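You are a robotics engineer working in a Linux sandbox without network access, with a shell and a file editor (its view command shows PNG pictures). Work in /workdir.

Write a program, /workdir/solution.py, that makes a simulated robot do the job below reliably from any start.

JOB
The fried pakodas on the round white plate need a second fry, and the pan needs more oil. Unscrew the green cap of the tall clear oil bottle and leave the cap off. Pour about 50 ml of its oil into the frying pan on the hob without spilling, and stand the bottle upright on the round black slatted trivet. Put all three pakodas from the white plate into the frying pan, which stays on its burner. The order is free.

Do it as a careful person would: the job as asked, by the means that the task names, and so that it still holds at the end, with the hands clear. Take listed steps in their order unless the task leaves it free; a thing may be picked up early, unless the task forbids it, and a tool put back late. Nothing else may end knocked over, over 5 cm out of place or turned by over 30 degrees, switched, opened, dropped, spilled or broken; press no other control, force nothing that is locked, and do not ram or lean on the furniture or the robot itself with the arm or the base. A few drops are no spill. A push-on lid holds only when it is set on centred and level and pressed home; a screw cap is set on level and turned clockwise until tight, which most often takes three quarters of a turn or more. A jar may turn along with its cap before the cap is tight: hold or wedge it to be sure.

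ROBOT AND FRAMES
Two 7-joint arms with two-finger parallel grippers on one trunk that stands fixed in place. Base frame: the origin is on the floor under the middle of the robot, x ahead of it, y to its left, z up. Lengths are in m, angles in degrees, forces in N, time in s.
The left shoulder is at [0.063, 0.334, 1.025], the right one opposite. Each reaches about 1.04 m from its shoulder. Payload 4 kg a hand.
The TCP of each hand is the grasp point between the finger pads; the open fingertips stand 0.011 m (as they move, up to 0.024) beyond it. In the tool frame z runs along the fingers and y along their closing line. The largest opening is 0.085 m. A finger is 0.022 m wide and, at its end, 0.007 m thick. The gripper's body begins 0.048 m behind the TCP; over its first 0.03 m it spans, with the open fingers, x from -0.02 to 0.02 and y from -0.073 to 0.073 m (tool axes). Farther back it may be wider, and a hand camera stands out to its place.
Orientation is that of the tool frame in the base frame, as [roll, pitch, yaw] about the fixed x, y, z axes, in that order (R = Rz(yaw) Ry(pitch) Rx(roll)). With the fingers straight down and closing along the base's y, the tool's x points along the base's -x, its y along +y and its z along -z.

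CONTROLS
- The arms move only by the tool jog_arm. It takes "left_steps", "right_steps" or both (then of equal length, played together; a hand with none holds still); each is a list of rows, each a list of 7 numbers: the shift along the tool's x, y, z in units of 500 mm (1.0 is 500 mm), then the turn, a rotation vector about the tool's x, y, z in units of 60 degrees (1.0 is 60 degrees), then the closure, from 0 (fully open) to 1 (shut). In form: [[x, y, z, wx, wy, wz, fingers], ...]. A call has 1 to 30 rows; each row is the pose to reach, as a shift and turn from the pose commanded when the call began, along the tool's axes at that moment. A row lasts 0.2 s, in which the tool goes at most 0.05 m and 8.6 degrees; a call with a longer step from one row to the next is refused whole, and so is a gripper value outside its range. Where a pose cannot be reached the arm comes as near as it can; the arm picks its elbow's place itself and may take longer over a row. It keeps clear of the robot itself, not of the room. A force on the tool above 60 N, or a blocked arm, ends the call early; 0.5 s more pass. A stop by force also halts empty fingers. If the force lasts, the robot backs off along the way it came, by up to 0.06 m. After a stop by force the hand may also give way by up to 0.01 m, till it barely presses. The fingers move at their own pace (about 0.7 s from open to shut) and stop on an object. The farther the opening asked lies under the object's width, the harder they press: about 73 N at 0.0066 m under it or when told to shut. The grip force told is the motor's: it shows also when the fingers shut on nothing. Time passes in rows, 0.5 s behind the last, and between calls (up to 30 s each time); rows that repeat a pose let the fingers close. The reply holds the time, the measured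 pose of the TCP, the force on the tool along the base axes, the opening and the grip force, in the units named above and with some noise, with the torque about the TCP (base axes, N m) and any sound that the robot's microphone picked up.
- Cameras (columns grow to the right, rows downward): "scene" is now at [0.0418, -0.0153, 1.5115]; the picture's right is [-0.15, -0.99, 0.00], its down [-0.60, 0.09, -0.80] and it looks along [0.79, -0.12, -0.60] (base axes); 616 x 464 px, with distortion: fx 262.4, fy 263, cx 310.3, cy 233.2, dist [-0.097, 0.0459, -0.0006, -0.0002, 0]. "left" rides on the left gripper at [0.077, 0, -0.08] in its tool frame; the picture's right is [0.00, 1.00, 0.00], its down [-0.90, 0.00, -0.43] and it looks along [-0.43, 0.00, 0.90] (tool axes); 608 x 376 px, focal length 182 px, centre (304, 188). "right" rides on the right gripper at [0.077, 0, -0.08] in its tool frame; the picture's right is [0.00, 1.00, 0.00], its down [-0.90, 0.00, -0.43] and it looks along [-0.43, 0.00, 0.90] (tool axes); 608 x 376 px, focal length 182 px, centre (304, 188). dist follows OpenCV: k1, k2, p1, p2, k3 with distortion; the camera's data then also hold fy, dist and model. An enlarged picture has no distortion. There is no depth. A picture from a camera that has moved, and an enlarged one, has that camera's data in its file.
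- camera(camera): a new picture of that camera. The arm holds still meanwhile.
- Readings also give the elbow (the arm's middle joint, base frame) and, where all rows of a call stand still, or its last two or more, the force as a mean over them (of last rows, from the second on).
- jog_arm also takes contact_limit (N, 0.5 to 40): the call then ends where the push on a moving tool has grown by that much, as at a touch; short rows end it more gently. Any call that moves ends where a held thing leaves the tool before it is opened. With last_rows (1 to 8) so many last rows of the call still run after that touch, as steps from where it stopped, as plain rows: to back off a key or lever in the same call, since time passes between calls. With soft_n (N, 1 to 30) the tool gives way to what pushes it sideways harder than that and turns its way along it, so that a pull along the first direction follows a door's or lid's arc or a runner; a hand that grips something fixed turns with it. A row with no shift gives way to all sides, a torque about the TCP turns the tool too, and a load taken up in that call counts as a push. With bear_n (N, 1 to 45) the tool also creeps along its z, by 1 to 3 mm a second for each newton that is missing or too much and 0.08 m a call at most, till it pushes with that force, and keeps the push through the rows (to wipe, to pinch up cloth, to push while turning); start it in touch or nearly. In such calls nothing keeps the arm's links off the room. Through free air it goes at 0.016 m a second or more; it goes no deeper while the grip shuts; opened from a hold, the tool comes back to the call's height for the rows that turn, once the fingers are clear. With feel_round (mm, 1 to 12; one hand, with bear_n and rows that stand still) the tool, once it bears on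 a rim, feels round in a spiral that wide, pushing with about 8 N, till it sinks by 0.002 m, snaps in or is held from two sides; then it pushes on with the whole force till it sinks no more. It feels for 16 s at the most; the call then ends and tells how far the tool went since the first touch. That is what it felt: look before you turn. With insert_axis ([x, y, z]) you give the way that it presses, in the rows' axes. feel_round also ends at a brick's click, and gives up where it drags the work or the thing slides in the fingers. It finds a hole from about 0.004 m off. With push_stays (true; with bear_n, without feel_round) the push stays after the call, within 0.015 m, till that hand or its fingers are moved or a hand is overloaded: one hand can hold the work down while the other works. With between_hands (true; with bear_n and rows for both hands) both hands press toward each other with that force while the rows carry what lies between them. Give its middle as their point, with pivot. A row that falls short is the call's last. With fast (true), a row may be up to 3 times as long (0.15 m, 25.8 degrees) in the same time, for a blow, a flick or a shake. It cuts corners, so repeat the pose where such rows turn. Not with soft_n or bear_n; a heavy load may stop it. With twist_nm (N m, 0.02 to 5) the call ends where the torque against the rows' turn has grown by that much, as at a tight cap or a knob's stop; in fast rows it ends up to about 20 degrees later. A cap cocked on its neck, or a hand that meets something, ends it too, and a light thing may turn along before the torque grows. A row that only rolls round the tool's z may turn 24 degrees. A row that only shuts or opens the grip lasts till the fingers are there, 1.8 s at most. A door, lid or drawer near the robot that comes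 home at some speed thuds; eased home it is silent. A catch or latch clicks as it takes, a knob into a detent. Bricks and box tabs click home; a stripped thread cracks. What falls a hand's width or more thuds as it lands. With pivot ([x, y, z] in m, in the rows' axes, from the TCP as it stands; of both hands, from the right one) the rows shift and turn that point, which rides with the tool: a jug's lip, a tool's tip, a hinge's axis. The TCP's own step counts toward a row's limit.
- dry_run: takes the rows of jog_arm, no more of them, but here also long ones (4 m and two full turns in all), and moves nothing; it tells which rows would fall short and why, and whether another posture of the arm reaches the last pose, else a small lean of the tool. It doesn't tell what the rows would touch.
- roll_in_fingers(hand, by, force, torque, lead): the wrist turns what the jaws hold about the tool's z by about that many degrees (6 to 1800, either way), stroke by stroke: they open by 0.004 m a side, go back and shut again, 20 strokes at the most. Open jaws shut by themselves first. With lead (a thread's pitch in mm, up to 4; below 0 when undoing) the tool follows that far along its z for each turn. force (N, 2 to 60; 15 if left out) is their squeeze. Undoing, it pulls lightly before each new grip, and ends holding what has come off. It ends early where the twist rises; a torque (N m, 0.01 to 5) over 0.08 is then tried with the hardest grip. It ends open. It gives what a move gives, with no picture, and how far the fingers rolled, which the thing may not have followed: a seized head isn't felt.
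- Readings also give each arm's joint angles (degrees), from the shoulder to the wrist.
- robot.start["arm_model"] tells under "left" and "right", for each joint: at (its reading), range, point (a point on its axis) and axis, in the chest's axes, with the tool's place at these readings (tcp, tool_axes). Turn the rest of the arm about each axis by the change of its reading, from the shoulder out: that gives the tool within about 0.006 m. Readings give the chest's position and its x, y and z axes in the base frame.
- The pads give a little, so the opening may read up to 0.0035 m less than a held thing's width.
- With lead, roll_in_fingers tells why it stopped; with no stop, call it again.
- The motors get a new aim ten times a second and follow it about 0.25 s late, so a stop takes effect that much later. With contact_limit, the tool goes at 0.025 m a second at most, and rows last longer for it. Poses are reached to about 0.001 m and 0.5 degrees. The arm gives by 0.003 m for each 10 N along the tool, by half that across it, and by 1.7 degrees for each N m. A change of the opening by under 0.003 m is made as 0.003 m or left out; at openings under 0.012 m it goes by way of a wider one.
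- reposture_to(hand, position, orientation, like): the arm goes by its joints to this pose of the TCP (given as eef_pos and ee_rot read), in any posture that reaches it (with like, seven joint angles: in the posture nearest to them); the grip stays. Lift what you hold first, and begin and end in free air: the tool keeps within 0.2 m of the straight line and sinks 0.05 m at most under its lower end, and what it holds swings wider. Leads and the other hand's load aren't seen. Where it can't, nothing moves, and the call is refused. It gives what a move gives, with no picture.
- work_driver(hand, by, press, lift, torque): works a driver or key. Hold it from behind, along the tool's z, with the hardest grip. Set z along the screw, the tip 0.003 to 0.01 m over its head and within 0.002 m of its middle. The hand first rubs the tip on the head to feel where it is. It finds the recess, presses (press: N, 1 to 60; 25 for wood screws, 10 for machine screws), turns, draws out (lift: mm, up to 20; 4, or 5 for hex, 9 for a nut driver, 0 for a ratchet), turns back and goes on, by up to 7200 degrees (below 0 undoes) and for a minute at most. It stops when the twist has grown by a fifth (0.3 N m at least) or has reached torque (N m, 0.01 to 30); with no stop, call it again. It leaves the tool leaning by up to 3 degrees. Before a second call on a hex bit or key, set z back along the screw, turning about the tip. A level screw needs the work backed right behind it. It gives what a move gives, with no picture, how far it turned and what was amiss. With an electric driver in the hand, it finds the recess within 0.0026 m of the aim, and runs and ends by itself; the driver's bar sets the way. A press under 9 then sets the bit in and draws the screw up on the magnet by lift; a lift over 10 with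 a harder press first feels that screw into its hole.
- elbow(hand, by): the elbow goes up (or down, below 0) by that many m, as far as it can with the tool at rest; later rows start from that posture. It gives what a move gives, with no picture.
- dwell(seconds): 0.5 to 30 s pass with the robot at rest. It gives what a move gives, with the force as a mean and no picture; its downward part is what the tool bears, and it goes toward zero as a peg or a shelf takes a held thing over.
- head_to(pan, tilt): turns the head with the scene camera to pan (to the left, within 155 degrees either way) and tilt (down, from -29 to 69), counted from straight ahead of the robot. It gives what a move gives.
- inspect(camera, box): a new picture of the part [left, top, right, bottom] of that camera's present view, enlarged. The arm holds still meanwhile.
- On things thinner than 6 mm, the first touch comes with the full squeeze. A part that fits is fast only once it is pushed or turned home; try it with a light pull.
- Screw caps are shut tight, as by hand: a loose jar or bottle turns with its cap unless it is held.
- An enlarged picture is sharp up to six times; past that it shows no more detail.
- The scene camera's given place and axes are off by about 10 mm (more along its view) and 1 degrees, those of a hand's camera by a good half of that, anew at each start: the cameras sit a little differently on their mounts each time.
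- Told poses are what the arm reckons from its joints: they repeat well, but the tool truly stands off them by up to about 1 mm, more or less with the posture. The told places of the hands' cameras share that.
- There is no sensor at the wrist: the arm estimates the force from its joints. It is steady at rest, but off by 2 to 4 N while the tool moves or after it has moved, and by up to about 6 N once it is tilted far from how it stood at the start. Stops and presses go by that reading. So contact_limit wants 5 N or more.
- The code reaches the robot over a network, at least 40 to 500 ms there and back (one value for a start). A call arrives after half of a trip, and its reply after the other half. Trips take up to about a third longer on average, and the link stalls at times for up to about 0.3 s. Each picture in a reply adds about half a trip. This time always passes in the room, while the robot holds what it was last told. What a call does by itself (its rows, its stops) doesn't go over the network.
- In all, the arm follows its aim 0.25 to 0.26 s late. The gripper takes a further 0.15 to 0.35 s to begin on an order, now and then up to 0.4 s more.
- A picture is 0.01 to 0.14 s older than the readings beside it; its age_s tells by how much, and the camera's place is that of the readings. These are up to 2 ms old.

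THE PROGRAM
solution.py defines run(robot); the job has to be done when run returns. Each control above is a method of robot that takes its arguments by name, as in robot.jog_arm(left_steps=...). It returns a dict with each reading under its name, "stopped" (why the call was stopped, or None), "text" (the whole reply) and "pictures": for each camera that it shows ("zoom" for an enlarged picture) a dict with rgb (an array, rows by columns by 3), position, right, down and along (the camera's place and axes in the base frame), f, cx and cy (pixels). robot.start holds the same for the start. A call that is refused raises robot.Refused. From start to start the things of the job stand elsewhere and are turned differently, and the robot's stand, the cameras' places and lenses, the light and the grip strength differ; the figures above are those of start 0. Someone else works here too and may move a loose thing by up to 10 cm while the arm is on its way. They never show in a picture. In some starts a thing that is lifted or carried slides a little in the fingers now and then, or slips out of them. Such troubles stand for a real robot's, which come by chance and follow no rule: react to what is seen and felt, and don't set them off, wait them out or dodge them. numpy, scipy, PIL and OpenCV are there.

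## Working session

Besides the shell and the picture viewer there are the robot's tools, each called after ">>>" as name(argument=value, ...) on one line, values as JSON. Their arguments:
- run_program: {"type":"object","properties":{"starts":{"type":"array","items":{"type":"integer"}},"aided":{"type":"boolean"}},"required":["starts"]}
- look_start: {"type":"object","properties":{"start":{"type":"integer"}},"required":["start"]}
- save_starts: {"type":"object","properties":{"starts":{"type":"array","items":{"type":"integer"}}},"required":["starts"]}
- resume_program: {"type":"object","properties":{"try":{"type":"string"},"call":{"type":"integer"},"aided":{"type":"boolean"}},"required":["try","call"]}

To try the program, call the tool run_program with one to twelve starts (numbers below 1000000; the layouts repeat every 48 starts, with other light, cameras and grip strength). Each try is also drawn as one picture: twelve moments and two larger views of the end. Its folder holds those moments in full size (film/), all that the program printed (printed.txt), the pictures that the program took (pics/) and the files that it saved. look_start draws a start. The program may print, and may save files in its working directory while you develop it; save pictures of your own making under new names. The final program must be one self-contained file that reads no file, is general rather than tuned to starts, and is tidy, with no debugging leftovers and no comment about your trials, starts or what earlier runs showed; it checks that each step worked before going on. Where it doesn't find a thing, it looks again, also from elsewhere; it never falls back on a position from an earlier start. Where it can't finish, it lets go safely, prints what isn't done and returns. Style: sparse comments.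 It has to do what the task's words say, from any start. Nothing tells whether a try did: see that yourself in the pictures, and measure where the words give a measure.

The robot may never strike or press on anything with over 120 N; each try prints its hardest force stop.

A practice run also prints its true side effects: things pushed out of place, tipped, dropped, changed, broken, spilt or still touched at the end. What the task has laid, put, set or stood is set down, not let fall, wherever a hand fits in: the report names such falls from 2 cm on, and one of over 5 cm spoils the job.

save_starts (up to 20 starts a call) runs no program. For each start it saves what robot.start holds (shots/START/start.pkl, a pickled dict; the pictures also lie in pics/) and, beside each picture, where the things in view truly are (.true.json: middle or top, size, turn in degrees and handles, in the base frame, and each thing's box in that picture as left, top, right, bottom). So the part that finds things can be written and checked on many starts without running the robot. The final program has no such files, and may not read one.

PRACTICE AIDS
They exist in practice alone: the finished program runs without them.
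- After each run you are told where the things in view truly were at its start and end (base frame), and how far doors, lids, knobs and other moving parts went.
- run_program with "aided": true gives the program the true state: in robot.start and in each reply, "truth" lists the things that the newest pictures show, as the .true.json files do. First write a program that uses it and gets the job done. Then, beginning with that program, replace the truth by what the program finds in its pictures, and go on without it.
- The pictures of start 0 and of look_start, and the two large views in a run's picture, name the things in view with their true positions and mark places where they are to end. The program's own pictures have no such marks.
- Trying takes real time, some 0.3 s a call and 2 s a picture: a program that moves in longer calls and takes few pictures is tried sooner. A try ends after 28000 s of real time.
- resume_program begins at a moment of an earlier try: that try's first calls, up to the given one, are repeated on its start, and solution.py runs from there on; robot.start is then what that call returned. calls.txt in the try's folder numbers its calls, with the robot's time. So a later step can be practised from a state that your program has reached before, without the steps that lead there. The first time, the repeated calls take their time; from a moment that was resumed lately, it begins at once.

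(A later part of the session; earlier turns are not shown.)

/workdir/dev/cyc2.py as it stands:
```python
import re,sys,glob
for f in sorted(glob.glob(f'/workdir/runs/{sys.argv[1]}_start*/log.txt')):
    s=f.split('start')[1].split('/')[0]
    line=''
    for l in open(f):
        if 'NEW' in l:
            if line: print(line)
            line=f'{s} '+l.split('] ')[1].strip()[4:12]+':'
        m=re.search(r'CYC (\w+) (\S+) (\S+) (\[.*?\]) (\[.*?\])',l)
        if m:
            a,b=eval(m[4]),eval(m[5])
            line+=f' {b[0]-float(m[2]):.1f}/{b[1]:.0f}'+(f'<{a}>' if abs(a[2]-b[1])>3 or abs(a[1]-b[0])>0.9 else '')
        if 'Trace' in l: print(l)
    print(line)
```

>>> run_program(starts=[15,21,3,10,63,69,100,101,102,103], aided=true)

```text
start 15: the program ran to its end; ended at 239 s after 175 calls; force stops 0; side effects: pakoda broken; pakoda broken; picture: runs/027_start15/film.png
truly, at the start (base frame, m): sunflower oil bottle middle [0.435, -0.448, 1.006], turned -157.0 degrees; frying pan middle [0.754, -0.126, 0.948], turned -114.0 degrees; trivet top [0.438, -0.259, 0.888], turned -110.0 degrees; pakoda middle [0.435, 0.27, 0.889], turned -90.0 degrees; pakoda middle [0.435, 0.19, 0.888], turned -90.0 degrees; pakoda middle [0.5, 0.23, 0.889], turned -90.0 degrees; lid middle [0.435, -0.448, 1.137], turned -156.0 degrees; trivet middle [0.438, -0.259, 0.879], turned -110.0 degrees; side plate middle [0.46, 0.23, 0.88], turned -90.0 degrees
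truly, at the end (base frame, m): sunflower oil bottle middle [0.435, -0.448, 1.006], turned -157.0 degrees; frying pan middle [0.754, -0.126, 0.948], turned -114.0 degrees; trivet top [0.438, -0.259, 0.888], turned -110.0 degrees; pakoda middle [0.465, 0.275, 0.889], turned -86.0 degrees; pakoda middle [0.467, 0.189, 0.887], turned -99.0 degrees; pakoda middle [0.506, 0.222, 0.889], turned -149.0 degrees; side plate middle [0.46, 0.23, 0.88], turned -90.0 degrees; lid middle [0.435, -0.448, 1.137], turned -156.0 degrees; batter bowl middle [0.73, 0.405, 0.911], turned -90.0 degrees; trivet middle [0.438, -0.259, 0.879], turned -110.0 degrees; tablespoon middle [0.71, 0.55, 0.88], turned -8.0 degrees; top drawer middle [0.552, 0.63, 0.752], slid to 0.0 (shut 0.0, open 0.475); large burner crown middle [0.776, -0.037, 0.895], turned -90.0 degrees
truly, parts that move: left hob cupboard door turns from 0 (shut) to 108 (open) degrees: 0 at the start, 0 to 0 on the way, 0 at the end; top drawer slides from 0 (shut) to 475 (open) mm: 0 at the start, 0 to 0 on the way, 0 at the end

start 21: the program ran to its end; ended at 205 s after 171 calls; force stops 0; side effects: pakoda broken; pakoda broken; picture: runs/027_start21/film.png
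truly, at the start (base frame, m): sunflower oil bottle middle [0.346, -0.367, 1.006], turned 167.0 degrees; frying pan middle [0.754, -0.176, 0.948], turned -114.0 degrees; trivet top [0.452, -0.158, 0.888], turned -174.0 degrees; pakoda middle [0.435, 0.22, 0.889], turned -90.0 degrees; pakoda middle [0.435, 0.14, 0.888], turned -90.0 degrees; pakoda middle [0.5, 0.18, 0.889], turned -90.0 degrees; lid middle [0.346, -0.367, 1.137], turned 167.0 degrees; trivet middle [0.452, -0.158, 0.879], turned -174.0 degrees; side plate middle [0.46, 0.18, 0.88], turned -90.0 degrees
truly, at the end (base frame, m): sunflower oil bottle middle [0.346, -0.367, 1.006], turned 167.0 degrees; frying pan middle [0.754, -0.176, 0.948], turned -114.0 degrees; trivet top [0.452, -0.158, 0.888], turned -174.0 degrees; pakoda middle [0.451, 0.235, 0.888], turned -68.0 degrees; pakoda middle [0.464, 0.145, 0.887], turned -111.0 degrees; pakoda middle [0.503, 0.179, 0.889], turned -173.0 degrees; side plate middle [0.46, 0.18, 0.88], turned -90.0 degrees; lid middle [0.346, -0.367, 1.137], turned 167.0 degrees; batter bowl middle [0.73, 0.355, 0.911], turned -90.0 degrees; trivet middle [0.452, -0.158, 0.879], turned -174.0 degrees; tablespoon middle [0.71, 0.5, 0.88], turned -8.0 degrees; top drawer middle [0.552, 0.58, 0.752], slid to 0.0 (shut 0.0, open 0.475)
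truly, parts that move: left hob cupboard door turns from 0 (shut) to 108 (open) degrees: 0 at the start, 0 to 0 on the way, 0 at the end; top drawer slides from 0 (shut) to 475 (open) mm: 0 at the start, 0 to 0 on the way, 0 at the end

start 3: the program ran to its end; ended at 237 s after 202 calls; force stops 0; side effects: none; picture: runs/027_start3/film.png
truly, at the start (base frame, m): sunflower oil bottle middle [0.415, -0.327, 1.006], turned -111.0 degrees; frying pan middle [0.804, -0.126, 0.948], turned -114.0 degrees; trivet top [0.547, -0.062, 0.888], turned -119.0 degrees; pakoda middle [0.485, 0.27, 0.889], turned -90.0 degrees; pakoda middle [0.485, 0.19, 0.888], turned -90.0 degrees; pakoda middle [0.55, 0.23, 0.889], turned -90.0 degrees; lid middle [0.415, -0.327, 1.137], turned -111.0 degrees; side plate middle [0.51, 0.23, 0.88], turned -90.0 degrees; trivet middle [0.547, -0.062, 0.879], turned -119.0 degrees
truly, at the end (base frame, m): sunflower oil bottle middle [0.415, -0.327, 1.006], turned -111.0 degrees; frying pan middle [0.804, -0.126, 0.948], turned -114.0 degrees; trivet top [0.547, -0.062, 0.888], turned -119.0 degrees; pakoda middle [0.507, 0.246, 0.889], turned -121.0 degrees; pakoda middle [0.514, 0.202, 0.888], turned -99.0 degrees; pakoda middle [0.554, 0.229, 0.889], turned -153.0 degrees; side plate middle [0.51, 0.23, 0.88], turned -90.0 degrees; lid middle [0.415, -0.327, 1.137], turned -111.0 degrees; batter bowl middle [0.78, 0.405, 0.911], turned -90.0 degrees; trivet middle [0.547, -0.062, 0.879], turned -119.0 degrees; tablespoon middle [0.76, 0.55, 0.88], turned -8.0 degrees; large burner crown middle [0.826, -0.037, 0.895], turned -90.0 degrees; top drawer middle [0.602, 0.63, 0.752], slid to 0.0 (shut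 0.0, open 0.475)
truly, parts that move: left hob cupboard door turns from 0 (shut) to 108 (open) degrees: 0 at the start, 0 to 0 on the way, 0 at the end; top drawer slides from 0 (shut) to 475 (open) mm: 0 at the start, 0 to 0 on the way, 0 at the end

start 10: the program ran to its end; ended at 241 s after 184 calls; force stops 0; side effects: none; picture: runs/027_start10/film.png
truly, at the start (base frame, m): sunflower oil bottle middle [0.416, -0.265, 1.006], turned -13.0 degrees; frying pan middle [0.804, -0.076, 0.948], turned -114.0 degrees; trivet top [0.543, -0.018, 0.888], turned -27.0 degrees; pakoda middle [0.485, 0.32, 0.889], turned -90.0 degrees; pakoda middle [0.485, 0.24, 0.888], turned -90.0 degrees; pakoda middle [0.55, 0.28, 0.889], turned -90.0 degrees; lid middle [0.416, -0.265, 1.137], turned -13.0 degrees; side plate middle [0.51, 0.28, 0.88], turned -90.0 degrees; trivet middle [0.543, -0.018, 0.879], turned -27.0 degrees
truly, at the end (base frame, m): sunflower oil bottle middle [0.416, -0.265, 1.006], turned -13.0 degrees; frying pan middle [0.804, -0.076, 0.948], turned -114.0 degrees; trivet top [0.543, -0.018, 0.888], turned -27.0 degrees; pakoda middle [0.494, 0.287, 0.889], turned -97.0 degrees; pakoda middle [0.506, 0.234, 0.888], turned -123.0 degrees; pakoda middle [0.551, 0.278, 0.889], turned -133.0 degrees; side plate middle [0.51, 0.28, 0.88], turned -90.0 degrees; lid middle [0.416, -0.265, 1.137], turned -13.0 degrees; trivet middle [0.543, -0.018, 0.879], turned -27.0 degrees; batter bowl middle [0.78, 0.455, 0.911], turned -90.0 degrees; large burner crown middle [0.826, 0.013, 0.895], turned -90.0 degrees; tablespoon middle [0.76, 0.6, 0.88], turned -8.0 degrees
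truly, parts that move: left hob cupboard door turns from 0 (shut) to 108 (open) degrees: 0 at the start, 0 to 0 on the way, 0 at the end; top drawer slides from 0 (shut) to 475 (open) mm: 0 at the start, 0 to 0 on the way, 0 at the end

start 63: the program ran to its end; ended at 155 s after 126 calls; force stops 0; side effects: pakoda broken; pakoda broken; pakoda broken; picture: runs/027_start63/film.png
truly, at the start (base frame, m): sunflower oil bottle middle [0.435, -0.448, 1.006], turned -157.0 degrees; frying pan middle [0.754, -0.126, 0.948], turned -114.0 degrees; trivet top [0.438, -0.259, 0.888], turned -110.0 degrees; pakoda middle [0.435, 0.27, 0.889], turned -90.0 degrees; pakoda middle [0.435, 0.19, 0.888], turned -90.0 degrees; pakoda middle [0.5, 0.23, 0.889], turned -90.0 degrees; lid middle [0.435, -0.448, 1.137], turned -156.0 degrees; trivet middle [0.438, -0.259, 0.879], turned -110.0 degrees; side plate middle [0.46, 0.23, 0.88], turned -90.0 degrees
truly, at the end (base frame, m): sunflower oil bottle middle [0.435, -0.448, 1.006], turned -157.0 degrees; frying pan middle [0.754, -0.126, 0.948], turned -114.0 degrees; trivet top [0.438, -0.259, 0.888], turned -110.0 degrees; pakoda middle [0.446, 0.276, 0.888], turned -95.0 degrees; pakoda middle [0.469, 0.183, 0.887], turned -113.0 degrees; pakoda middle [0.503, 0.231, 0.889], turned -100.0 degrees; side plate middle [0.46, 0.23, 0.88], turned -90.0 degrees; lid middle [0.435, -0.448, 1.137], turned -156.0 degrees; batter bowl middle [0.73, 0.405, 0.911], turned -90.0 degrees; trivet middle [0.438, -0.259, 0.879], turned -110.0 degrees; tablespoon middle [0.71, 0.55, 0.88], turned -8.0 degrees; top drawer middle [0.552, 0.63, 0.752], slid to 0.0 (shut 0.0, open 0.475)
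truly, parts that move: left hob cupboard door turns from 0 (shut) to 108 (open) degrees: 0 at the start, 0 to 0 on the way, 0 at the end; top drawer slides from 0 (shut) to 475 (open) mm: 0 at the start, 0 to 0 on the way, 0 at the end

start 69: the program ran to its end; ended at 237 s after 216 calls; force stops 0; side effects: pakoda broken; picture: runs/027_start69/film.png
truly, at the start (base frame, m): sunflower oil bottle middle [0.346, -0.367, 1.006], turned 167.0 degrees; frying pan middle [0.754, -0.176, 0.948], turned -114.0 degrees; trivet top [0.452, -0.158, 0.888], turned -174.0 degrees; pakoda middle [0.435, 0.22, 0.889], turned -90.0 degrees; pakoda middle [0.435, 0.14, 0.888], turned -90.0 degrees; pakoda middle [0.5, 0.18, 0.889], turned -90.0 degrees; lid middle [0.346, -0.367, 1.137], turned 167.0 degrees; side plate middle [0.46, 0.18, 0.88], turned -90.0 degrees; trivet middle [0.452, -0.158, 0.879], turned -174.0 degrees
truly, at the end (base frame, m): sunflower oil bottle middle [0.346, -0.367, 1.006], turned 167.0 degrees; frying pan middle [0.754, -0.176, 0.948], turned -114.0 degrees; trivet top [0.452, -0.158, 0.888], turned -174.0 degrees; pakoda middle [0.474, 0.208, 0.889], turned -140.0 degrees; pakoda middle [0.458, 0.152, 0.888], turned -74.0 degrees; pakoda middle [0.5, 0.174, 0.889], turned -153.0 degrees; side plate middle [0.46, 0.18, 0.88], turned -90.0 degrees; lid middle [0.346, -0.367, 1.137], turned 167.0 degrees; batter bowl middle [0.73, 0.355, 0.911], turned -90.0 degrees; trivet middle [0.452, -0.158, 0.879], turned -174.0 degrees; tablespoon middle [0.71, 0.5, 0.88], turned -8.0 degrees; top drawer middle [0.552, 0.58, 0.752], slid to 0.0 (shut 0.0, open 0.475); large burner crown middle [0.776, -0.087, 0.895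], turned -90.0 degrees
truly, parts that move: left hob cupboard door turns from 0 (shut) to 108 (open) degrees: 0 at the start, 0 to 0 on the way, 0 at the end; top drawer slides from 0 (shut) to 475 (open) mm: 0 at the start, 0 to 0 on the way, 0 at the end

start 100: the program ran to its end; ended at 240 s after 184 calls; force stops 0; side effects: none; picture: runs/027_start100/film.png
truly, at the start (base frame, m): sunflower oil bottle middle [0.491, -0.426, 1.006], turned -175.0 degrees; frying pan middle [0.854, -0.126, 0.948], turned -114.0 degrees; trivet top [0.536, -0.006, 0.888], turned 69.0 degrees; pakoda middle [0.535, 0.27, 0.889], turned -90.0 degrees; pakoda middle [0.535, 0.19, 0.888], turned -90.0 degrees; pakoda middle [0.6, 0.23, 0.889], turned -90.0 degrees; lid middle [0.491, -0.426, 1.137], turned -175.0 degrees; trivet middle [0.536, -0.006, 0.879], turned 69.0 degrees; side plate middle [0.56, 0.23, 0.88], turned -90.0 degrees
truly, at the end (base frame, m): sunflower oil bottle middle [0.491, -0.426, 1.006], turned -175.0 degrees; frying pan middle [0.854, -0.126, 0.948], turned -114.0 degrees; trivet top [0.536, -0.006, 0.888], turned 69.0 degrees; pakoda middle [0.56, 0.265, 0.889], turned -122.0 degrees; pakoda middle [0.55, 0.191, 0.888], turned -118.0 degrees; pakoda middle [0.6, 0.224, 0.889], turned -152.0 degrees; side plate middle [0.56, 0.23, 0.88], turned -90.0 degrees; trivet middle [0.536, -0.006, 0.879], turned 69.0 degrees; batter bowl middle [0.83, 0.405, 0.911], turned -90.0 degrees; lid middle [0.491, -0.426, 1.137], turned -175.0 degrees; tablespoon middle [0.81, 0.55, 0.88], turned -8.0 degrees; top drawer middle [0.652, 0.63, 0.752], slid to 0.0 (shut 0.0, open 0.475); large burner crown middle [0.876,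 -0.037, 0.895], turned -90.0 degrees
truly, parts that move: left hob cupboard door turns from 0 (shut) to 108 (open) degrees: 0 at the start, 0 to 0 on the way, 0 at the end; top drawer slides from 0 (shut) to 475 (open) mm: 0 at the start, 0 to 0 on the way, 0 at the end

start 101: the program ran to its end; ended at 241 s after 184 calls; force stops 0; side effects: pakoda broken; picture: runs/027_start101/film.png
truly, at the start (base frame, m): sunflower oil bottle middle [0.549, -0.44, 1.006], turned 31.0 degrees; frying pan middle [0.804, -0.176, 0.948], turned -114.0 degrees; trivet top [0.514, -0.198, 0.888], turned 71.0 degrees; pakoda middle [0.485, 0.22, 0.889], turned -90.0 degrees; pakoda middle [0.485, 0.14, 0.888], turned -90.0 degrees; pakoda middle [0.55, 0.18, 0.889], turned -90.0 degrees; lid middle [0.549, -0.44, 1.137], turned 31.0 degrees; side plate middle [0.51, 0.18, 0.88], turned -90.0 degrees
truly, at the end (base frame, m): sunflower oil bottle middle [0.549, -0.44, 1.006], turned 31.0 degrees; frying pan middle [0.804, -0.176, 0.948], turned -114.0 degrees; trivet top [0.514, -0.198, 0.888], turned 71.0 degrees; pakoda middle [0.511, 0.224, 0.889], turned -90.0 degrees; pakoda middle [0.507, 0.144, 0.888], turned -122.0 degrees; pakoda middle [0.544, 0.174, 0.889], turned -164.0 degrees; side plate middle [0.51, 0.18, 0.88], turned -90.0 degrees; batter bowl middle [0.78, 0.355, 0.911], turned -90.0 degrees; lid middle [0.549, -0.44, 1.137], turned 31.0 degrees; tablespoon middle [0.76, 0.5, 0.88], turned -8.0 degrees; top drawer middle [0.602, 0.58, 0.752], slid to 0.0 (shut 0.0, open 0.475); trivet middle [0.514, -0.198, 0.879], turned 71.0 degrees; large burner crown middle [0.826, -0.087, 0.895], turned -90.0 degrees
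truly, parts that move: left hob cupboard door turns from 0 (shut) to 108 (open) degrees: 0 at the start, 0 to 0 on the way, 0 at the end; top drawer slides from 0 (shut) to 475 (open) mm: 0 at the start, 0 to 0 on the way, 0 at the end

start 102: the program ran to its end; ended at 240 s after 202 calls; force stops 0; side effects: none; picture: runs/027_start102/film.png
truly, at the start (base frame, m): sunflower oil bottle middle [0.647, -0.511, 1.006], turned -68.0 degrees; frying pan middle [0.854, -0.176, 0.948], turned -114.0 degrees; trivet top [0.595, -0.267, 0.888], turned -177.0 degrees; pakoda middle [0.535, 0.22, 0.889], turned -90.0 degrees; pakoda middle [0.535, 0.14, 0.888], turned -90.0 degrees; pakoda middle [0.6, 0.18, 0.889], turned -90.0 degrees; lid middle [0.647, -0.511, 1.137], turned -68.0 degrees; side plate middle [0.56, 0.18, 0.88], turned -90.0 degrees
truly, at the end (base frame, m): sunflower oil bottle middle [0.647, -0.511, 1.006], turned -68.0 degrees; frying pan middle [0.854, -0.176, 0.948], turned -114.0 degrees; trivet top [0.595, -0.267, 0.888], turned -177.0 degrees; pakoda middle [0.558, 0.208, 0.889], turned -127.0 degrees; pakoda middle [0.558, 0.149, 0.888], turned -103.0 degrees; pakoda middle [0.602, 0.177, 0.889], turned -159.0 degrees; side plate middle [0.56, 0.18, 0.88], turned -90.0 degrees; batter bowl middle [0.83, 0.355, 0.911], turned -90.0 degrees; tablespoon middle [0.81, 0.5, 0.88], turned -8.0 degrees; lid middle [0.647, -0.511, 1.137], turned -68.0 degrees; top drawer middle [0.652, 0.58, 0.752], slid to 0.0 (shut 0.0, open 0.475); large burner crown middle [0.876, -0.087, 0.895], turned -90.0 degrees
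truly, parts that move: left hob cupboard door turns from 0 (shut) to 108 (open) degrees: 0 at the start, 0 to 0 on the way, 0 at the end; top drawer slides from 0 (shut) to 475 (open) mm: 0 at the start, 0 to 0 on the way, 0 at the end

start 103: the program ran to its end; ended at 204 s after 171 calls; force stops 0; side effects: pakoda broken; pakoda broken; picture: runs/027_start103/film.png
truly, at the start (base frame, m): sunflower oil bottle middle [0.509, -0.381, 1.006], turned 179.0 degrees; frying pan middle [0.754, -0.126, 0.948], turned -114.0 degrees; trivet top [0.483, -0.07, 0.888], turned 155.0 degrees; pakoda middle [0.435, 0.27, 0.889], turned -90.0 degrees; pakoda middle [0.435, 0.19, 0.888], turned -90.0 degrees; pakoda middle [0.5, 0.23, 0.889], turned -90.0 degrees; lid middle [0.509, -0.381, 1.137], turned 179.0 degrees; side plate middle [0.46, 0.23, 0.88], turned -90.0 degrees; trivet middle [0.483, -0.07, 0.879], turned 155.0 degrees
truly, at the end (base frame, m): sunflower oil bottle middle [0.509, -0.381, 1.006], turned 179.0 degrees; frying pan middle [0.754, -0.126, 0.948], turned -114.0 degrees; trivet top [0.483, -0.07, 0.888], turned 155.0 degrees; pakoda middle [0.451, 0.267, 0.888], turned -107.0 degrees; pakoda middle [0.46, 0.203, 0.888], turned -107.0 degrees; pakoda middle [0.494, 0.227, 0.889], turned -157.0 degrees; side plate middle [0.46, 0.23, 0.88], turned -90.0 degrees; lid middle [0.509, -0.381, 1.137], turned 179.0 degrees; batter bowl middle [0.73, 0.405, 0.911], turned -90.0 degrees; trivet middle [0.483, -0.07, 0.879], turned 155.0 degrees; tablespoon middle [0.71, 0.55, 0.88], turned -8.0 degrees; top drawer middle [0.552, 0.63, 0.752], slid to 0.0 (shut 0.0, open 0.475)
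truly, parts that move: left hob cupboard door turns from 0 (shut) to 108 (open) degrees: 0 at the start, 0 to 0 on the way, 0 at the end; top drawer slides from 0 (shut) to 475 (open) mm: 0 at the start, 0 to 0 on the way, 0 at the end
```

```bash
cd /workdir/dev; python3 cyc2.py 027
```

```text
10 0 0.0222: 3.3/18 3.0/19 3.0/16 3.0/19 3.0/16 3.3/19 3.0/13 3.0/14 3.0/15 3.3/20 3.0/14 3.0/14 2.6/15 3.0/14
10 1 0.0226: 3.7/23 3.7/20 3.7/20 3.7/19 3.7/24 3.7/20 3.3/19 3.7/20 3.7/20 3.7/20 3.7/19 3.7/20
10 2 0.0226: 3.3/18 3.3/16 2.9/18 2.9/15 2.9/15 3.3/15 3.3/14 2.9/14 3.3/15 2.9/14 3.3/14 3.3/14 2.9/14
100 0 0.0222: 3.3/21 3.3/21 3.3/21 3.3/21 3.3/20 3.3/21 3.3/21 3.3/21 3.3/22 3.3/20 3.3/21 3.3/21 3.3/22 3.3/21
100 1 0.0226: 3.8/20 3.4/21 3.8/21 3.4/16 3.4/21 3.4/21 3.4/21 3.4/21 3.4/16 3.8/21 3.4/20 4.2/22
100 2 0.0226: 3.4/19 3.4/20 3.4/17 3.4/16 3.4/15 3.4/20 3.4/16 2.9/20 3.4/17 3.4/16 3.4/15 3.4/16 3.4/16
101 0 0.0222: 3.3/19 3.3/19 3.0/21 3.7/26 3.0/20 3.0/16 3.0/16 3.0/21 3.0/16 3.0/16 3.0/19<[1.3, 25.2, 21.9]> 3.0/16 3.0/21 3.0/17
101 1 0.0226: 3.7/20 2.9/20 3.3/21 3.3/21 2.9/16 2.6/15 2.2/15 2.6/14 2.2/13 2.6/13 2.2/13 2.9/17
101 2 0.0226: 3.3/21 3.3/20 2.6/14 2.6/14 2.6/12 2.6/12 2.9/12 2.9/12 2.9/11 2.9/12 2.9/11 2.9/12 2.9/12
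102 0 0.0222: 4.2/19 3.8/19 3.8/20 3.8/20 3.8/20 3.8/16 3.8/20 3.8/16 3.8/20 3.8/16 3.4/20 4.2/21 3.4/18 3.8/19<[1.3, 26.0, 16.1]> 3.8/15 3.4/20
102 1 0.0226: 4.2/19 3.4/19 3.8/16 4.6/21 3.8/16 3.8/16 3.8/15 3.8/19 3.4/15 3.8/15 3.8/14 3.8/15 3.8/19
102 2 0.0226: 3.4/16 3.8/15 3.4/17 3.4/15 3.4/15 3.4/14 3.4/14 3.0/13 3.8/16 3.4/14 3.4/14 3.4/15 3.4/14 3.4/15
103 0 0.0222: 2.6/18 2.6/18 2.6/19 2.6/19 2.6/18 3.1/20 2.6/13 2.6/13 2.6/16 2.6/15 2.2/18 2.6/15 2.6/15 2.2/18 2.6/15
103 1 0.0226: 2.9/20 2.9/18 2.9/18 2.9/18 2.7/18 3.4/16 2.9/16 2.9/18 2.9/18 2.9/18 2.7/18 2.9/20 2.9/19 2.9/18
103 2 0.0226: 2.7/15<[2.0, 25.3, 19.7]> 2.7/15 2.7/14 2.7/18 2.2/11 2.2/16 -0.3/0<[1.2, 24.4, 24.6]>
15 0 0.0222: -0.2/1<[2.2, 20.0, 38.4]> -0.6/0 -0.6/0 -0.2/0 -0.2/0 -0.2/0 -0.2/0 -0.2/0 -0.2/0 -0.2/0 -0.2/0 -0.2/0 -0.2/0 -0.2/0
15 1 0.0226: 0.2/0<[1.8, 23.6, 43.2]> 0.2/0 0.2/0 0.2/0 0.2/0 0.2/0 0.2/0 0.6/2 -0.2/0 -0.2/0 -0.2/0 -0.2/0
15 2 0.0226: 2.6/14 2.6/18 2.2/17<[2.3, 25.2, 11.2]> 2.6/15 2.6/13<[1.4, 24.8, 21.8]> 2.2/15 2.6/16 2.6/14<[1.5, 24.8, 18.7]> 2.6/17 2.6/16 2.6/13
21 0 0.0222: 2.6/14 2.3/20 2.3/20 2.3/19 2.3/16 2.3/19 2.6/11 2.3/18 2.6/12 2.3/15 2.3/16 2.3/15 1.9/11 1.9/9 0.2/0<[1.4, 22.8, 51.1]>
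21 1 0.0226: 2.9/21 3.2/22 3.2/22 3.2/22 3.2/22 3.2/22 3.2/23 3.2/22 2.9/17 3.2/23 3.2/22 2.9/17 3.2/22 2.9/17
21 2 0.0226: 2.9/21 2.9/22 2.9/18 2.9/22 2.6/22 9.0/0<[2.4, 24.5, 5.8]> -0.2/0
3 0 0.0222: 3.0/19 3.4/17 3.0/17 3.4/16 3.4/16 3.0/17 3.4/16 3.4/16 3.4/16 3.4/17 3.4/16 3.4/17 3.4/15 3.4/17 3.4/16 3.4/17
3 1 0.0226: 4.2/23 3.8/18 3.4/21 4.2/19 3.8/22 4.2/18 3.8/22 3.8/18 4.2/17 3.8/22 3.8/19 4.2/17 3.8/21 3.8/17
3 2 0.0226: 3.8/16 3.4/20 3.4/17 3.4/16 3.4/16 3.4/16 3.4/16 3.4/16 3.4/16 3.4/16 3.4/16 3.4/16 3.4/17
63 0 0.0222: 0.2/0<[2.2, 19.6, 39.4]> 0.2/0 0.2/0 0.2/0 0.2/0 0.2/0 0.2/0 0.2/0 0.2/0 0.2/0 0.2/0 0.2/0 0.6/0<[1.2, 20.4, 2.9]> -0.2/0 -0.2/0
63 1 0.0226: 2.6/12<[1.4, 24.8, 22.9]> 2.2/15 1.8/10<[1.3, 24.8, 27.6]> 2.2/0<[1.3, 24.8, 15.4]> 0.6/0
63 2 0.0226: 3.0/22 2.6/16 2.6/16 2.6/13 2.2/12 -0.6/0<[2.1, 20.0, 0.0]>
69 0 0.0222: 3.8/23 3.0/25 3.4/18 3.8/22 3.4/20 3.4/21 3.4/22 3.4/22 3.4/22 3.4/21 3.4/22 3.4/17 3.4/21 3.4/22 3.4/22 3.4/22
69 1 0.0226: 3.8/20 3.8/21 3.8/22 3.8/22 3.4/21 3.4/22 3.8/17 3.4/24 2.6/12
69 2 0.0226: 3.4/20 3.4/20 3.4/17 3.4/17 3.4/16 3.4/15 3.4/15 3.4/16 3.4/14 3.4/17 3.4/15 3.4/16 3.4/16 3.4/16 3.4/16 3.4/16 3.4/16 3.4/16 3.4/17 3.0/21 3.4/16
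```

```bash
cd /workdir; ls; ls dev; wc -l dev/*.py; ls runs | tail -30
```

```text
__pycache__
crop.py
dev
mont.py
pics
runs
shots
solution.py
start0
tab.py
a_geo.py
b_see.py
c_arm.py
cyc.py
cyc2.py
d_job.py
data.py
dev_head.py
e10.py
e11.py
e12.py
e13.py
e14.py
e15.py
e16.py
e17.py
e9.py
griplog.sh
lib.py
mk.sh
mock.py
old
t5.py
t6.py
t7.py
t8.py
t9.py
  126 dev/a_geo.py
  292 dev/b_see.py
  152 dev/c_arm.py
   15 dev/cyc.py
   14 dev/cyc2.py
  469 dev/d_job.py
   19 dev/data.py
    6 dev/dev_head.py
   19 dev/e10.py
   44 dev/e11.py
   48 dev/e12.py
  107 dev/e13.py
   55 dev/e14.py
   60 dev/e15.py
   48 dev/e16.py
   50 dev/e17.py
   24 dev/e9.py
    7 dev/lib.py
  145 dev/mock.py
   17 dev/t5.py
    6 dev/t6.py
    9 dev/t7.py
   35 dev/t8.py
    6 dev/t9.py
 1773 total
024_start36
024_start43
024_start5
024_start6
025_start15
025_start18
025_start21
025_start24
025_start33
025_start36
025_start5
025_start6
026_start15
026_start18
026_start21
026_start24
026_start33
026_start36
026_start5
026_start6
027_start10
027_start100
027_start101
027_start102
027_start103
027_start15
027_start21
027_start3
027_start63
027_start69
```

```bash
cd /workdir/dev; cat mk.sh; cat a_geo.py; cat dev_head.py; cat c_arm.py
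```

```text
#!/bin/bash
cd /workdir/dev; cat a_geo.py dev_head.py b_see.py c_arm.py d_job.py "$@" > ../solution.py; python3 -m py_compile ../solution.py
"""Put three pakodas in the pan, uncap the oil bottle, pour 50 ml and stand the bottle on the trivet.

The left hand moves the pakodas and holds the bottle; the right hand works the cap and watches.
"""
from itertools import product

import cv2
import numpy as np
from scipy.optimize import least_squares, minimize
from scipy.spatial.transform import Rotation as Rot

UP = np.array([0.0, 0.0, 1.0])
OPEN = 0.085

# Heights and sizes (m)
COUNTER = 0.87
GRATE = COUNTER + 0.046
BOTTLE_HEIGHT, BOTTLE_HALF, MOUTH_RADIUS, LABEL_TOP = 0.273, 0.0395, 0.0135, 0.136
CAP_TOP, CAP_HEIGHT, CAP_RADIUS = 0.276, 0.018, 0.0183
TRIVET_TOP, TRIVET_RADIUS, SLAT_PITCH = COUNTER + 0.018, 0.09, 0.0205
PLATE_RIM, PLATE_FLOOR, PLATE_RADIUS = COUNTER + 0.02, COUNTER + 0.006, 0.1
PAN_RIM, PAN_FLOOR, PAN_RADIUS = COUNTER + 0.091, COUNTER + 0.05, 0.101
PAKODA_HALF = 0.0125

# Where to search: x from, x to, y from, y to
WORKTOP = (0.2, 0.8, -0.8, 0.55)
HOB = (0.6, 1.1, -0.4, 0.3)


class Unfinished(Exception):
    pass


# ---------------------------------------------------------------- geometry

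def unit(v):
    v = np.asarray(v, float)
    return v / np.linalg.norm(v, axis=-1, keepdims=True)


def turn(axis, deg):
    x, y, z = axis / np.linalg.norm(axis)
    k = np.array([[0, -z, y], [z, 0, -x], [-y, x, 0]])
    a = np.radians(deg)
    return np.eye(3) + np.sin(a) * k + (1 - np.cos(a)) * k @ k


def heading(deg):
    return np.array([np.cos(np.radians(deg)), np.sin(np.radians(deg)), 0.0])


def bearing(v):
    return np.degrees(np.arctan2(v[1], v[0]))


def wrap(deg, period=360):
    return (deg + period / 2) % period - period / 2


def at_height(p, z):
    return np.array([p[0], p[1], z])


def apart(a, b):
    return np.linalg.norm((np.asarray(a) - b)[..., :2], axis=-1)


def around(p, half):
    return p[0] - half, p[0] + half, p[1] - half, p[1] + half


def tool_axes(yaw, pitch, roll=0.0):
    """Fingers toward yaw and pitch degrees below level; at roll 0 the camera is on the upper side."""
    z = heading(yaw) * np.cos(np.radians(pitch)) - UP * np.sin(np.radians(pitch))
    y = heading(yaw - 90)
    return np.column_stack([np.cross(y, z), y, z]) @ turn(UP, roll)


def fingertip(width):
    """How far the fingertips stand beyond the TCP at this opening."""
    return np.sqrt(0.057 ** 2 - (width / 2 - 0.005) ** 2) - 0.033


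class Chain:
    def __init__(self, model, chest, chest_axes):
        axes = np.array(chest_axes, float).T
        self.at = np.array(model['at'], float)
        low, high = np.array(model['range'], float).T
        self.low, self.high = low + [6, 6, 6, 22, 6, 4, 6], high - [6, 6, 6, 5, 6, 4, 6]
        self.point = np.array(model['point']) @ axes.T + chest
        self.axis = np.array(model['axis']) @ axes.T
        self.tcp = axes @ model['tcp'] + chest
        self.axes = axes @ np.array(model['tool_axes']).T
        self.shoulder = self.point[1]

    def forward(self, q):
        R, t, points, axes = np.eye(3), np.zeros(3), [], []
        for p, a, change in zip(self.point, self.axis, q - self.at):
            points.append(R @ p + t)
            axes.append(R @ a)
            step = turn(a, change)
            t = t + R @ (p - step @ p)
            R = R @ step
        return R @ self.tcp + t, R @ self.axes, np.array(points), np.array(axes)

    def posture(self, pos, R):
        """Joint angles for this pose with the elbow up and a margin to every limit, or None."""
        wrist = pos - R[:, 2] * np.linalg.norm(self.tcp - self.point[5]) - self.shoulder
        if not 0.25 < np.linalg.norm(wrist) < 0.73:
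            return None
        steep = R[2, 2] < -0.5
        q = np.array([bearing(wrist) * self.axis[0, 2], 30, 0, 90, 0, 70 if steep else -60, 0])
        for i in range(70):
            p, Q, points, axes = self.forward(q)
            miss = np.r_[pos - p, 0.3 * Rot.from_matrix(R @ Q.T).as_rotvec()]
            if i > 20 and np.linalg.norm(miss) < 5e-4:
                return q
            J = np.vstack([np.cross(axes, p - points).T, 0.3 * axes.T])
            inverse = J.T @ np.linalg.inv(J @ J.T + 1e-4 * np.eye(6))
            step = np.degrees(inverse @ miss)
            if i < 20:
                step -= 0.4 * q[2] * (np.eye(7) - inverse @ J)[:, 2]
            q = np.clip(q + step / max(1, np.abs(step).max() / 20), self.low, self.high)
        return None


_LOG = open('log.txt', 'w')  #DEV
_JOB = []  #DEV
def log(*a):  #DEV
    np.set_printoptions(precision=3, suppress=True, linewidth=200)  #DEV
    l = _JOB[0].link if _JOB else None  #DEV
    print('[%s %s]' % (getattr(l, 'count', 0), l.now['t']) if l else '', *a, file=_LOG, flush=True)  #DEV
# ---------------------------------------------------------------- the robot

class Link:
    def __init__(self, robot):
        self.robot = robot
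        self.now = robot.start
        self.truth = {}  #DEV
        self.note_truth(robot.start)  #DEV

    def note_truth(self, reply):  #DEV
        for name in {t['name'] for t in reply.get('truth') or []}:  #DEV
            self.truth[name] = [t for t in reply['truth'] if t['name'] == name and 'centre' in t] or self.truth.get(name)  #DEV

    def call(self, name, **args):
        reply = getattr(self.robot, name)(**args)
        if 'left_eef_pos' in reply:
            self.now = reply
        self.count = getattr(self, 'count', 0) + 1  #DEV
        self.note_truth(reply)  #DEV
        odd = {k: v for k, v in reply.items() if not k.startswith(('left_', 'right_', 'chest', 'head', 'left joints', 'right joints', 'stopped', 'taken', 'enlarged')) and k not in ('t', 'text', 'pictures', 'truth') and 'times' not in k}  #DEV
        if odd or reply.get('stopped'): log('   !', name, str(reply.get('stopped'))[:150], odd)  #DEV
        return reply

    def picture(self, camera):
        return self.call('camera', camera=camera)['pictures'][camera]


class Arm:
    def __init__(self, link, hand):
        start = link.robot.start
        self.link, self.hand = link, hand
        self.chain = Chain(start['arm_model'][hand], np.array(start['chest position']), start['chest axes'])
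        self.asked = OPEN
        self.mount = np.zeros(6)

    def reading(self, name):
        return self.link.now[f'{self.hand}_{name}']

    @property
    def pos(self):
        return np.array(self.reading('eef_pos'))

    @property
    def axes(self):
        return Rot.from_euler('xyz', self.reading('ee_rot'), degrees=True).as_matrix()

    @property
    def width(self):
        return self.reading('grip_width')

    @property
    def squeeze(self):
        return self.reading('gripper_force')

    def yaw_to(self, p):
        return bearing(p - self.chain.shoulder)

    def reaches(self, pos, R):
        return self.chain.posture(pos, R) is not None

    def go(self, pos, R):
        """Through free air to this pose, with the elbow up."""
        like = self.chain.posture(pos, R)
        if like is None:
            raise Unfinished(f'the {self.hand} hand cannot reach {np.round(pos, 2)}')
        yaw = bearing(R[:, 0]) if abs(R[2, 0]) < 0.9999 else bearing(R[:, 1]) - 90
        rest = turn(UP, -yaw) @ R
        angles = np.degrees([np.arctan2(-rest[1, 2], rest[1, 1]), np.arctan2(-rest[2, 0], rest[0, 0])]).tolist() + [float(yaw)]
        try:
            self.link.call('reposture_to', hand=self.hand, position=pos.tolist(), orientation=angles, like=like.tolist())
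        except self.link.robot.Refused as why:
            log('   ! refused', why, pos, like)  #DEV
            self.move(pos, R)
        if np.linalg.norm(self.pos - pos) > 0.02:
            raise Unfinished(f'the {self.hand} hand did not get to {np.round(pos, 2)}')

    def play(self, poses, **options):
        """Run through the poses, one a row. False if the call was stopped."""
        for i in range(0, len(poses), 30):
            p0, R0 = self.pos, self.axes
            rows = [(R0.T @ (p - p0) / 0.5).tolist() + (Rot.from_matrix(R0.T @ R).as_rotvec(degrees=True) / 60).tolist()
                    + [float(1 - self.asked / OPEN)] for p, R in poses[i:i + 30]]
            if self.link.call('jog_arm', **{self.hand + '_steps': rows}, **options)['stopped']:
                return False
        return True

    def move(self, pos=None, R=None, step=0.03, angle=6.0, **options):
        """In a straight line, by at most step metres and angle degrees a row."""
        p0, R0 = self.pos, self.axes
        shift = np.zeros(3) if pos is None else pos - p0
        swing = np.zeros(3) if R is None else Rot.from_matrix(R0.T @ R).as_rotvec()
        n = int(np.ceil(max(np.linalg.norm(shift) / step, np.degrees(np.linalg.norm(swing)) / angle, 1)))
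        shares = np.arange(1, n + 1) / n
        if n > 2 and 'contact_limit' not in options:
            shares = np.cumsum([0.35, 0.65] + [1] * (n - 2) + [0.65, 0.35]) / n
        return self.play([(p0 + s * shift, R0 @ Rot.from_rotvec(s * swing).as_matrix()) for s in shares], **options)

    def settle(self, pos, R):
        for _ in range(2):
            if np.linalg.norm(self.pos - pos) > 0.0008 or Rot.from_matrix(self.axes.T @ R).magnitude() > 0.008:
                self.move(pos, R, step=0.01, angle=3)

    def feel_to(self, pos, R=None, step=0.005, limit=7):
        """Slowly toward pos. False if something is in the way."""
        return self.move(pos, R, step=step, contact_limit=limit) or np.linalg.norm(self.pos - pos) < 0.002

    def set_down(self, z):
        """Lower what is held till it stands, which is expected with the TCP at z. False if it meets nothing."""
        for _ in range(3):
            before = self.pos[2]
            if self.move(at_height(self.pos, z - 0.012), step=0.002, contact_limit=7):
                return False
            if self.pos[2] < z + 0.002 or before - self.pos[2] < 0.002:
                break
        return True

    def grip(self, width):
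        self.asked = min(width, OPEN)
        self.link.call('jog_arm', **{self.hand + '_steps': [[0.0] * 6 + [float(1 - self.asked / OPEN)]] * 4})

    def unwind(self):
        """Roll the wrist back to the middle of its range."""
        sense = np.sign(self.chain.axis[6] @ self.chain.axes[:, 2])
        self.move(self.pos, self.axes @ turn(UP, -sense * np.clip(self.reading('joint angles')[6], -170, 170)), angle=8.4)

    def look(self):
        return remounted(self.link.picture(self.hand), self.mount)

    def zoom(self, pic, point, half):
        """A new, enlarged picture of what lies within half metres of this point in pic."""
        h, w = pic['rgb'].shape[:2]
        dy = float(np.clip(half * pic['f'] / max((point - pic['position']) @ pic['along'], 0.05), h / 12, h / 2))
        dx = dy * w / h
        u, v = np.clip(project(pic, point), [dx, dy], [w - dx, h - dy])
        reply = self.link.call('inspect', camera=self.hand, box=[int(u - dx), int(v - dy), int(u + dx), int(v + dy)])
        return remounted(reply['pictures']['zoom'], self.mount)

    def calibrate(self, place, toward):
        """Look down from this place with the hand turned several ways; returns the pictures."""
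        yaw = self.yaw_to(place)
        side = np.sign(self.chain.at[6]) * -np.sign(self.chain.axis[6, 2])
        poses = [(place, tool_axes(yaw, 90, side * roll)) for roll in (135, 70, 0, -70)]
        poses.append((place + 0.13 * heading(toward), tool_axes(toward, 58)))
        pics = []
        for pos, R in poses:
            self.go(pos, R)
            pics.append(self.link.picture(self.hand))
        self.mount = mount_error(pics)
        log(self.hand, 'mount', self.mount * 1000)  #DEV
        return [remounted(p, self.mount) for p in pics]
```

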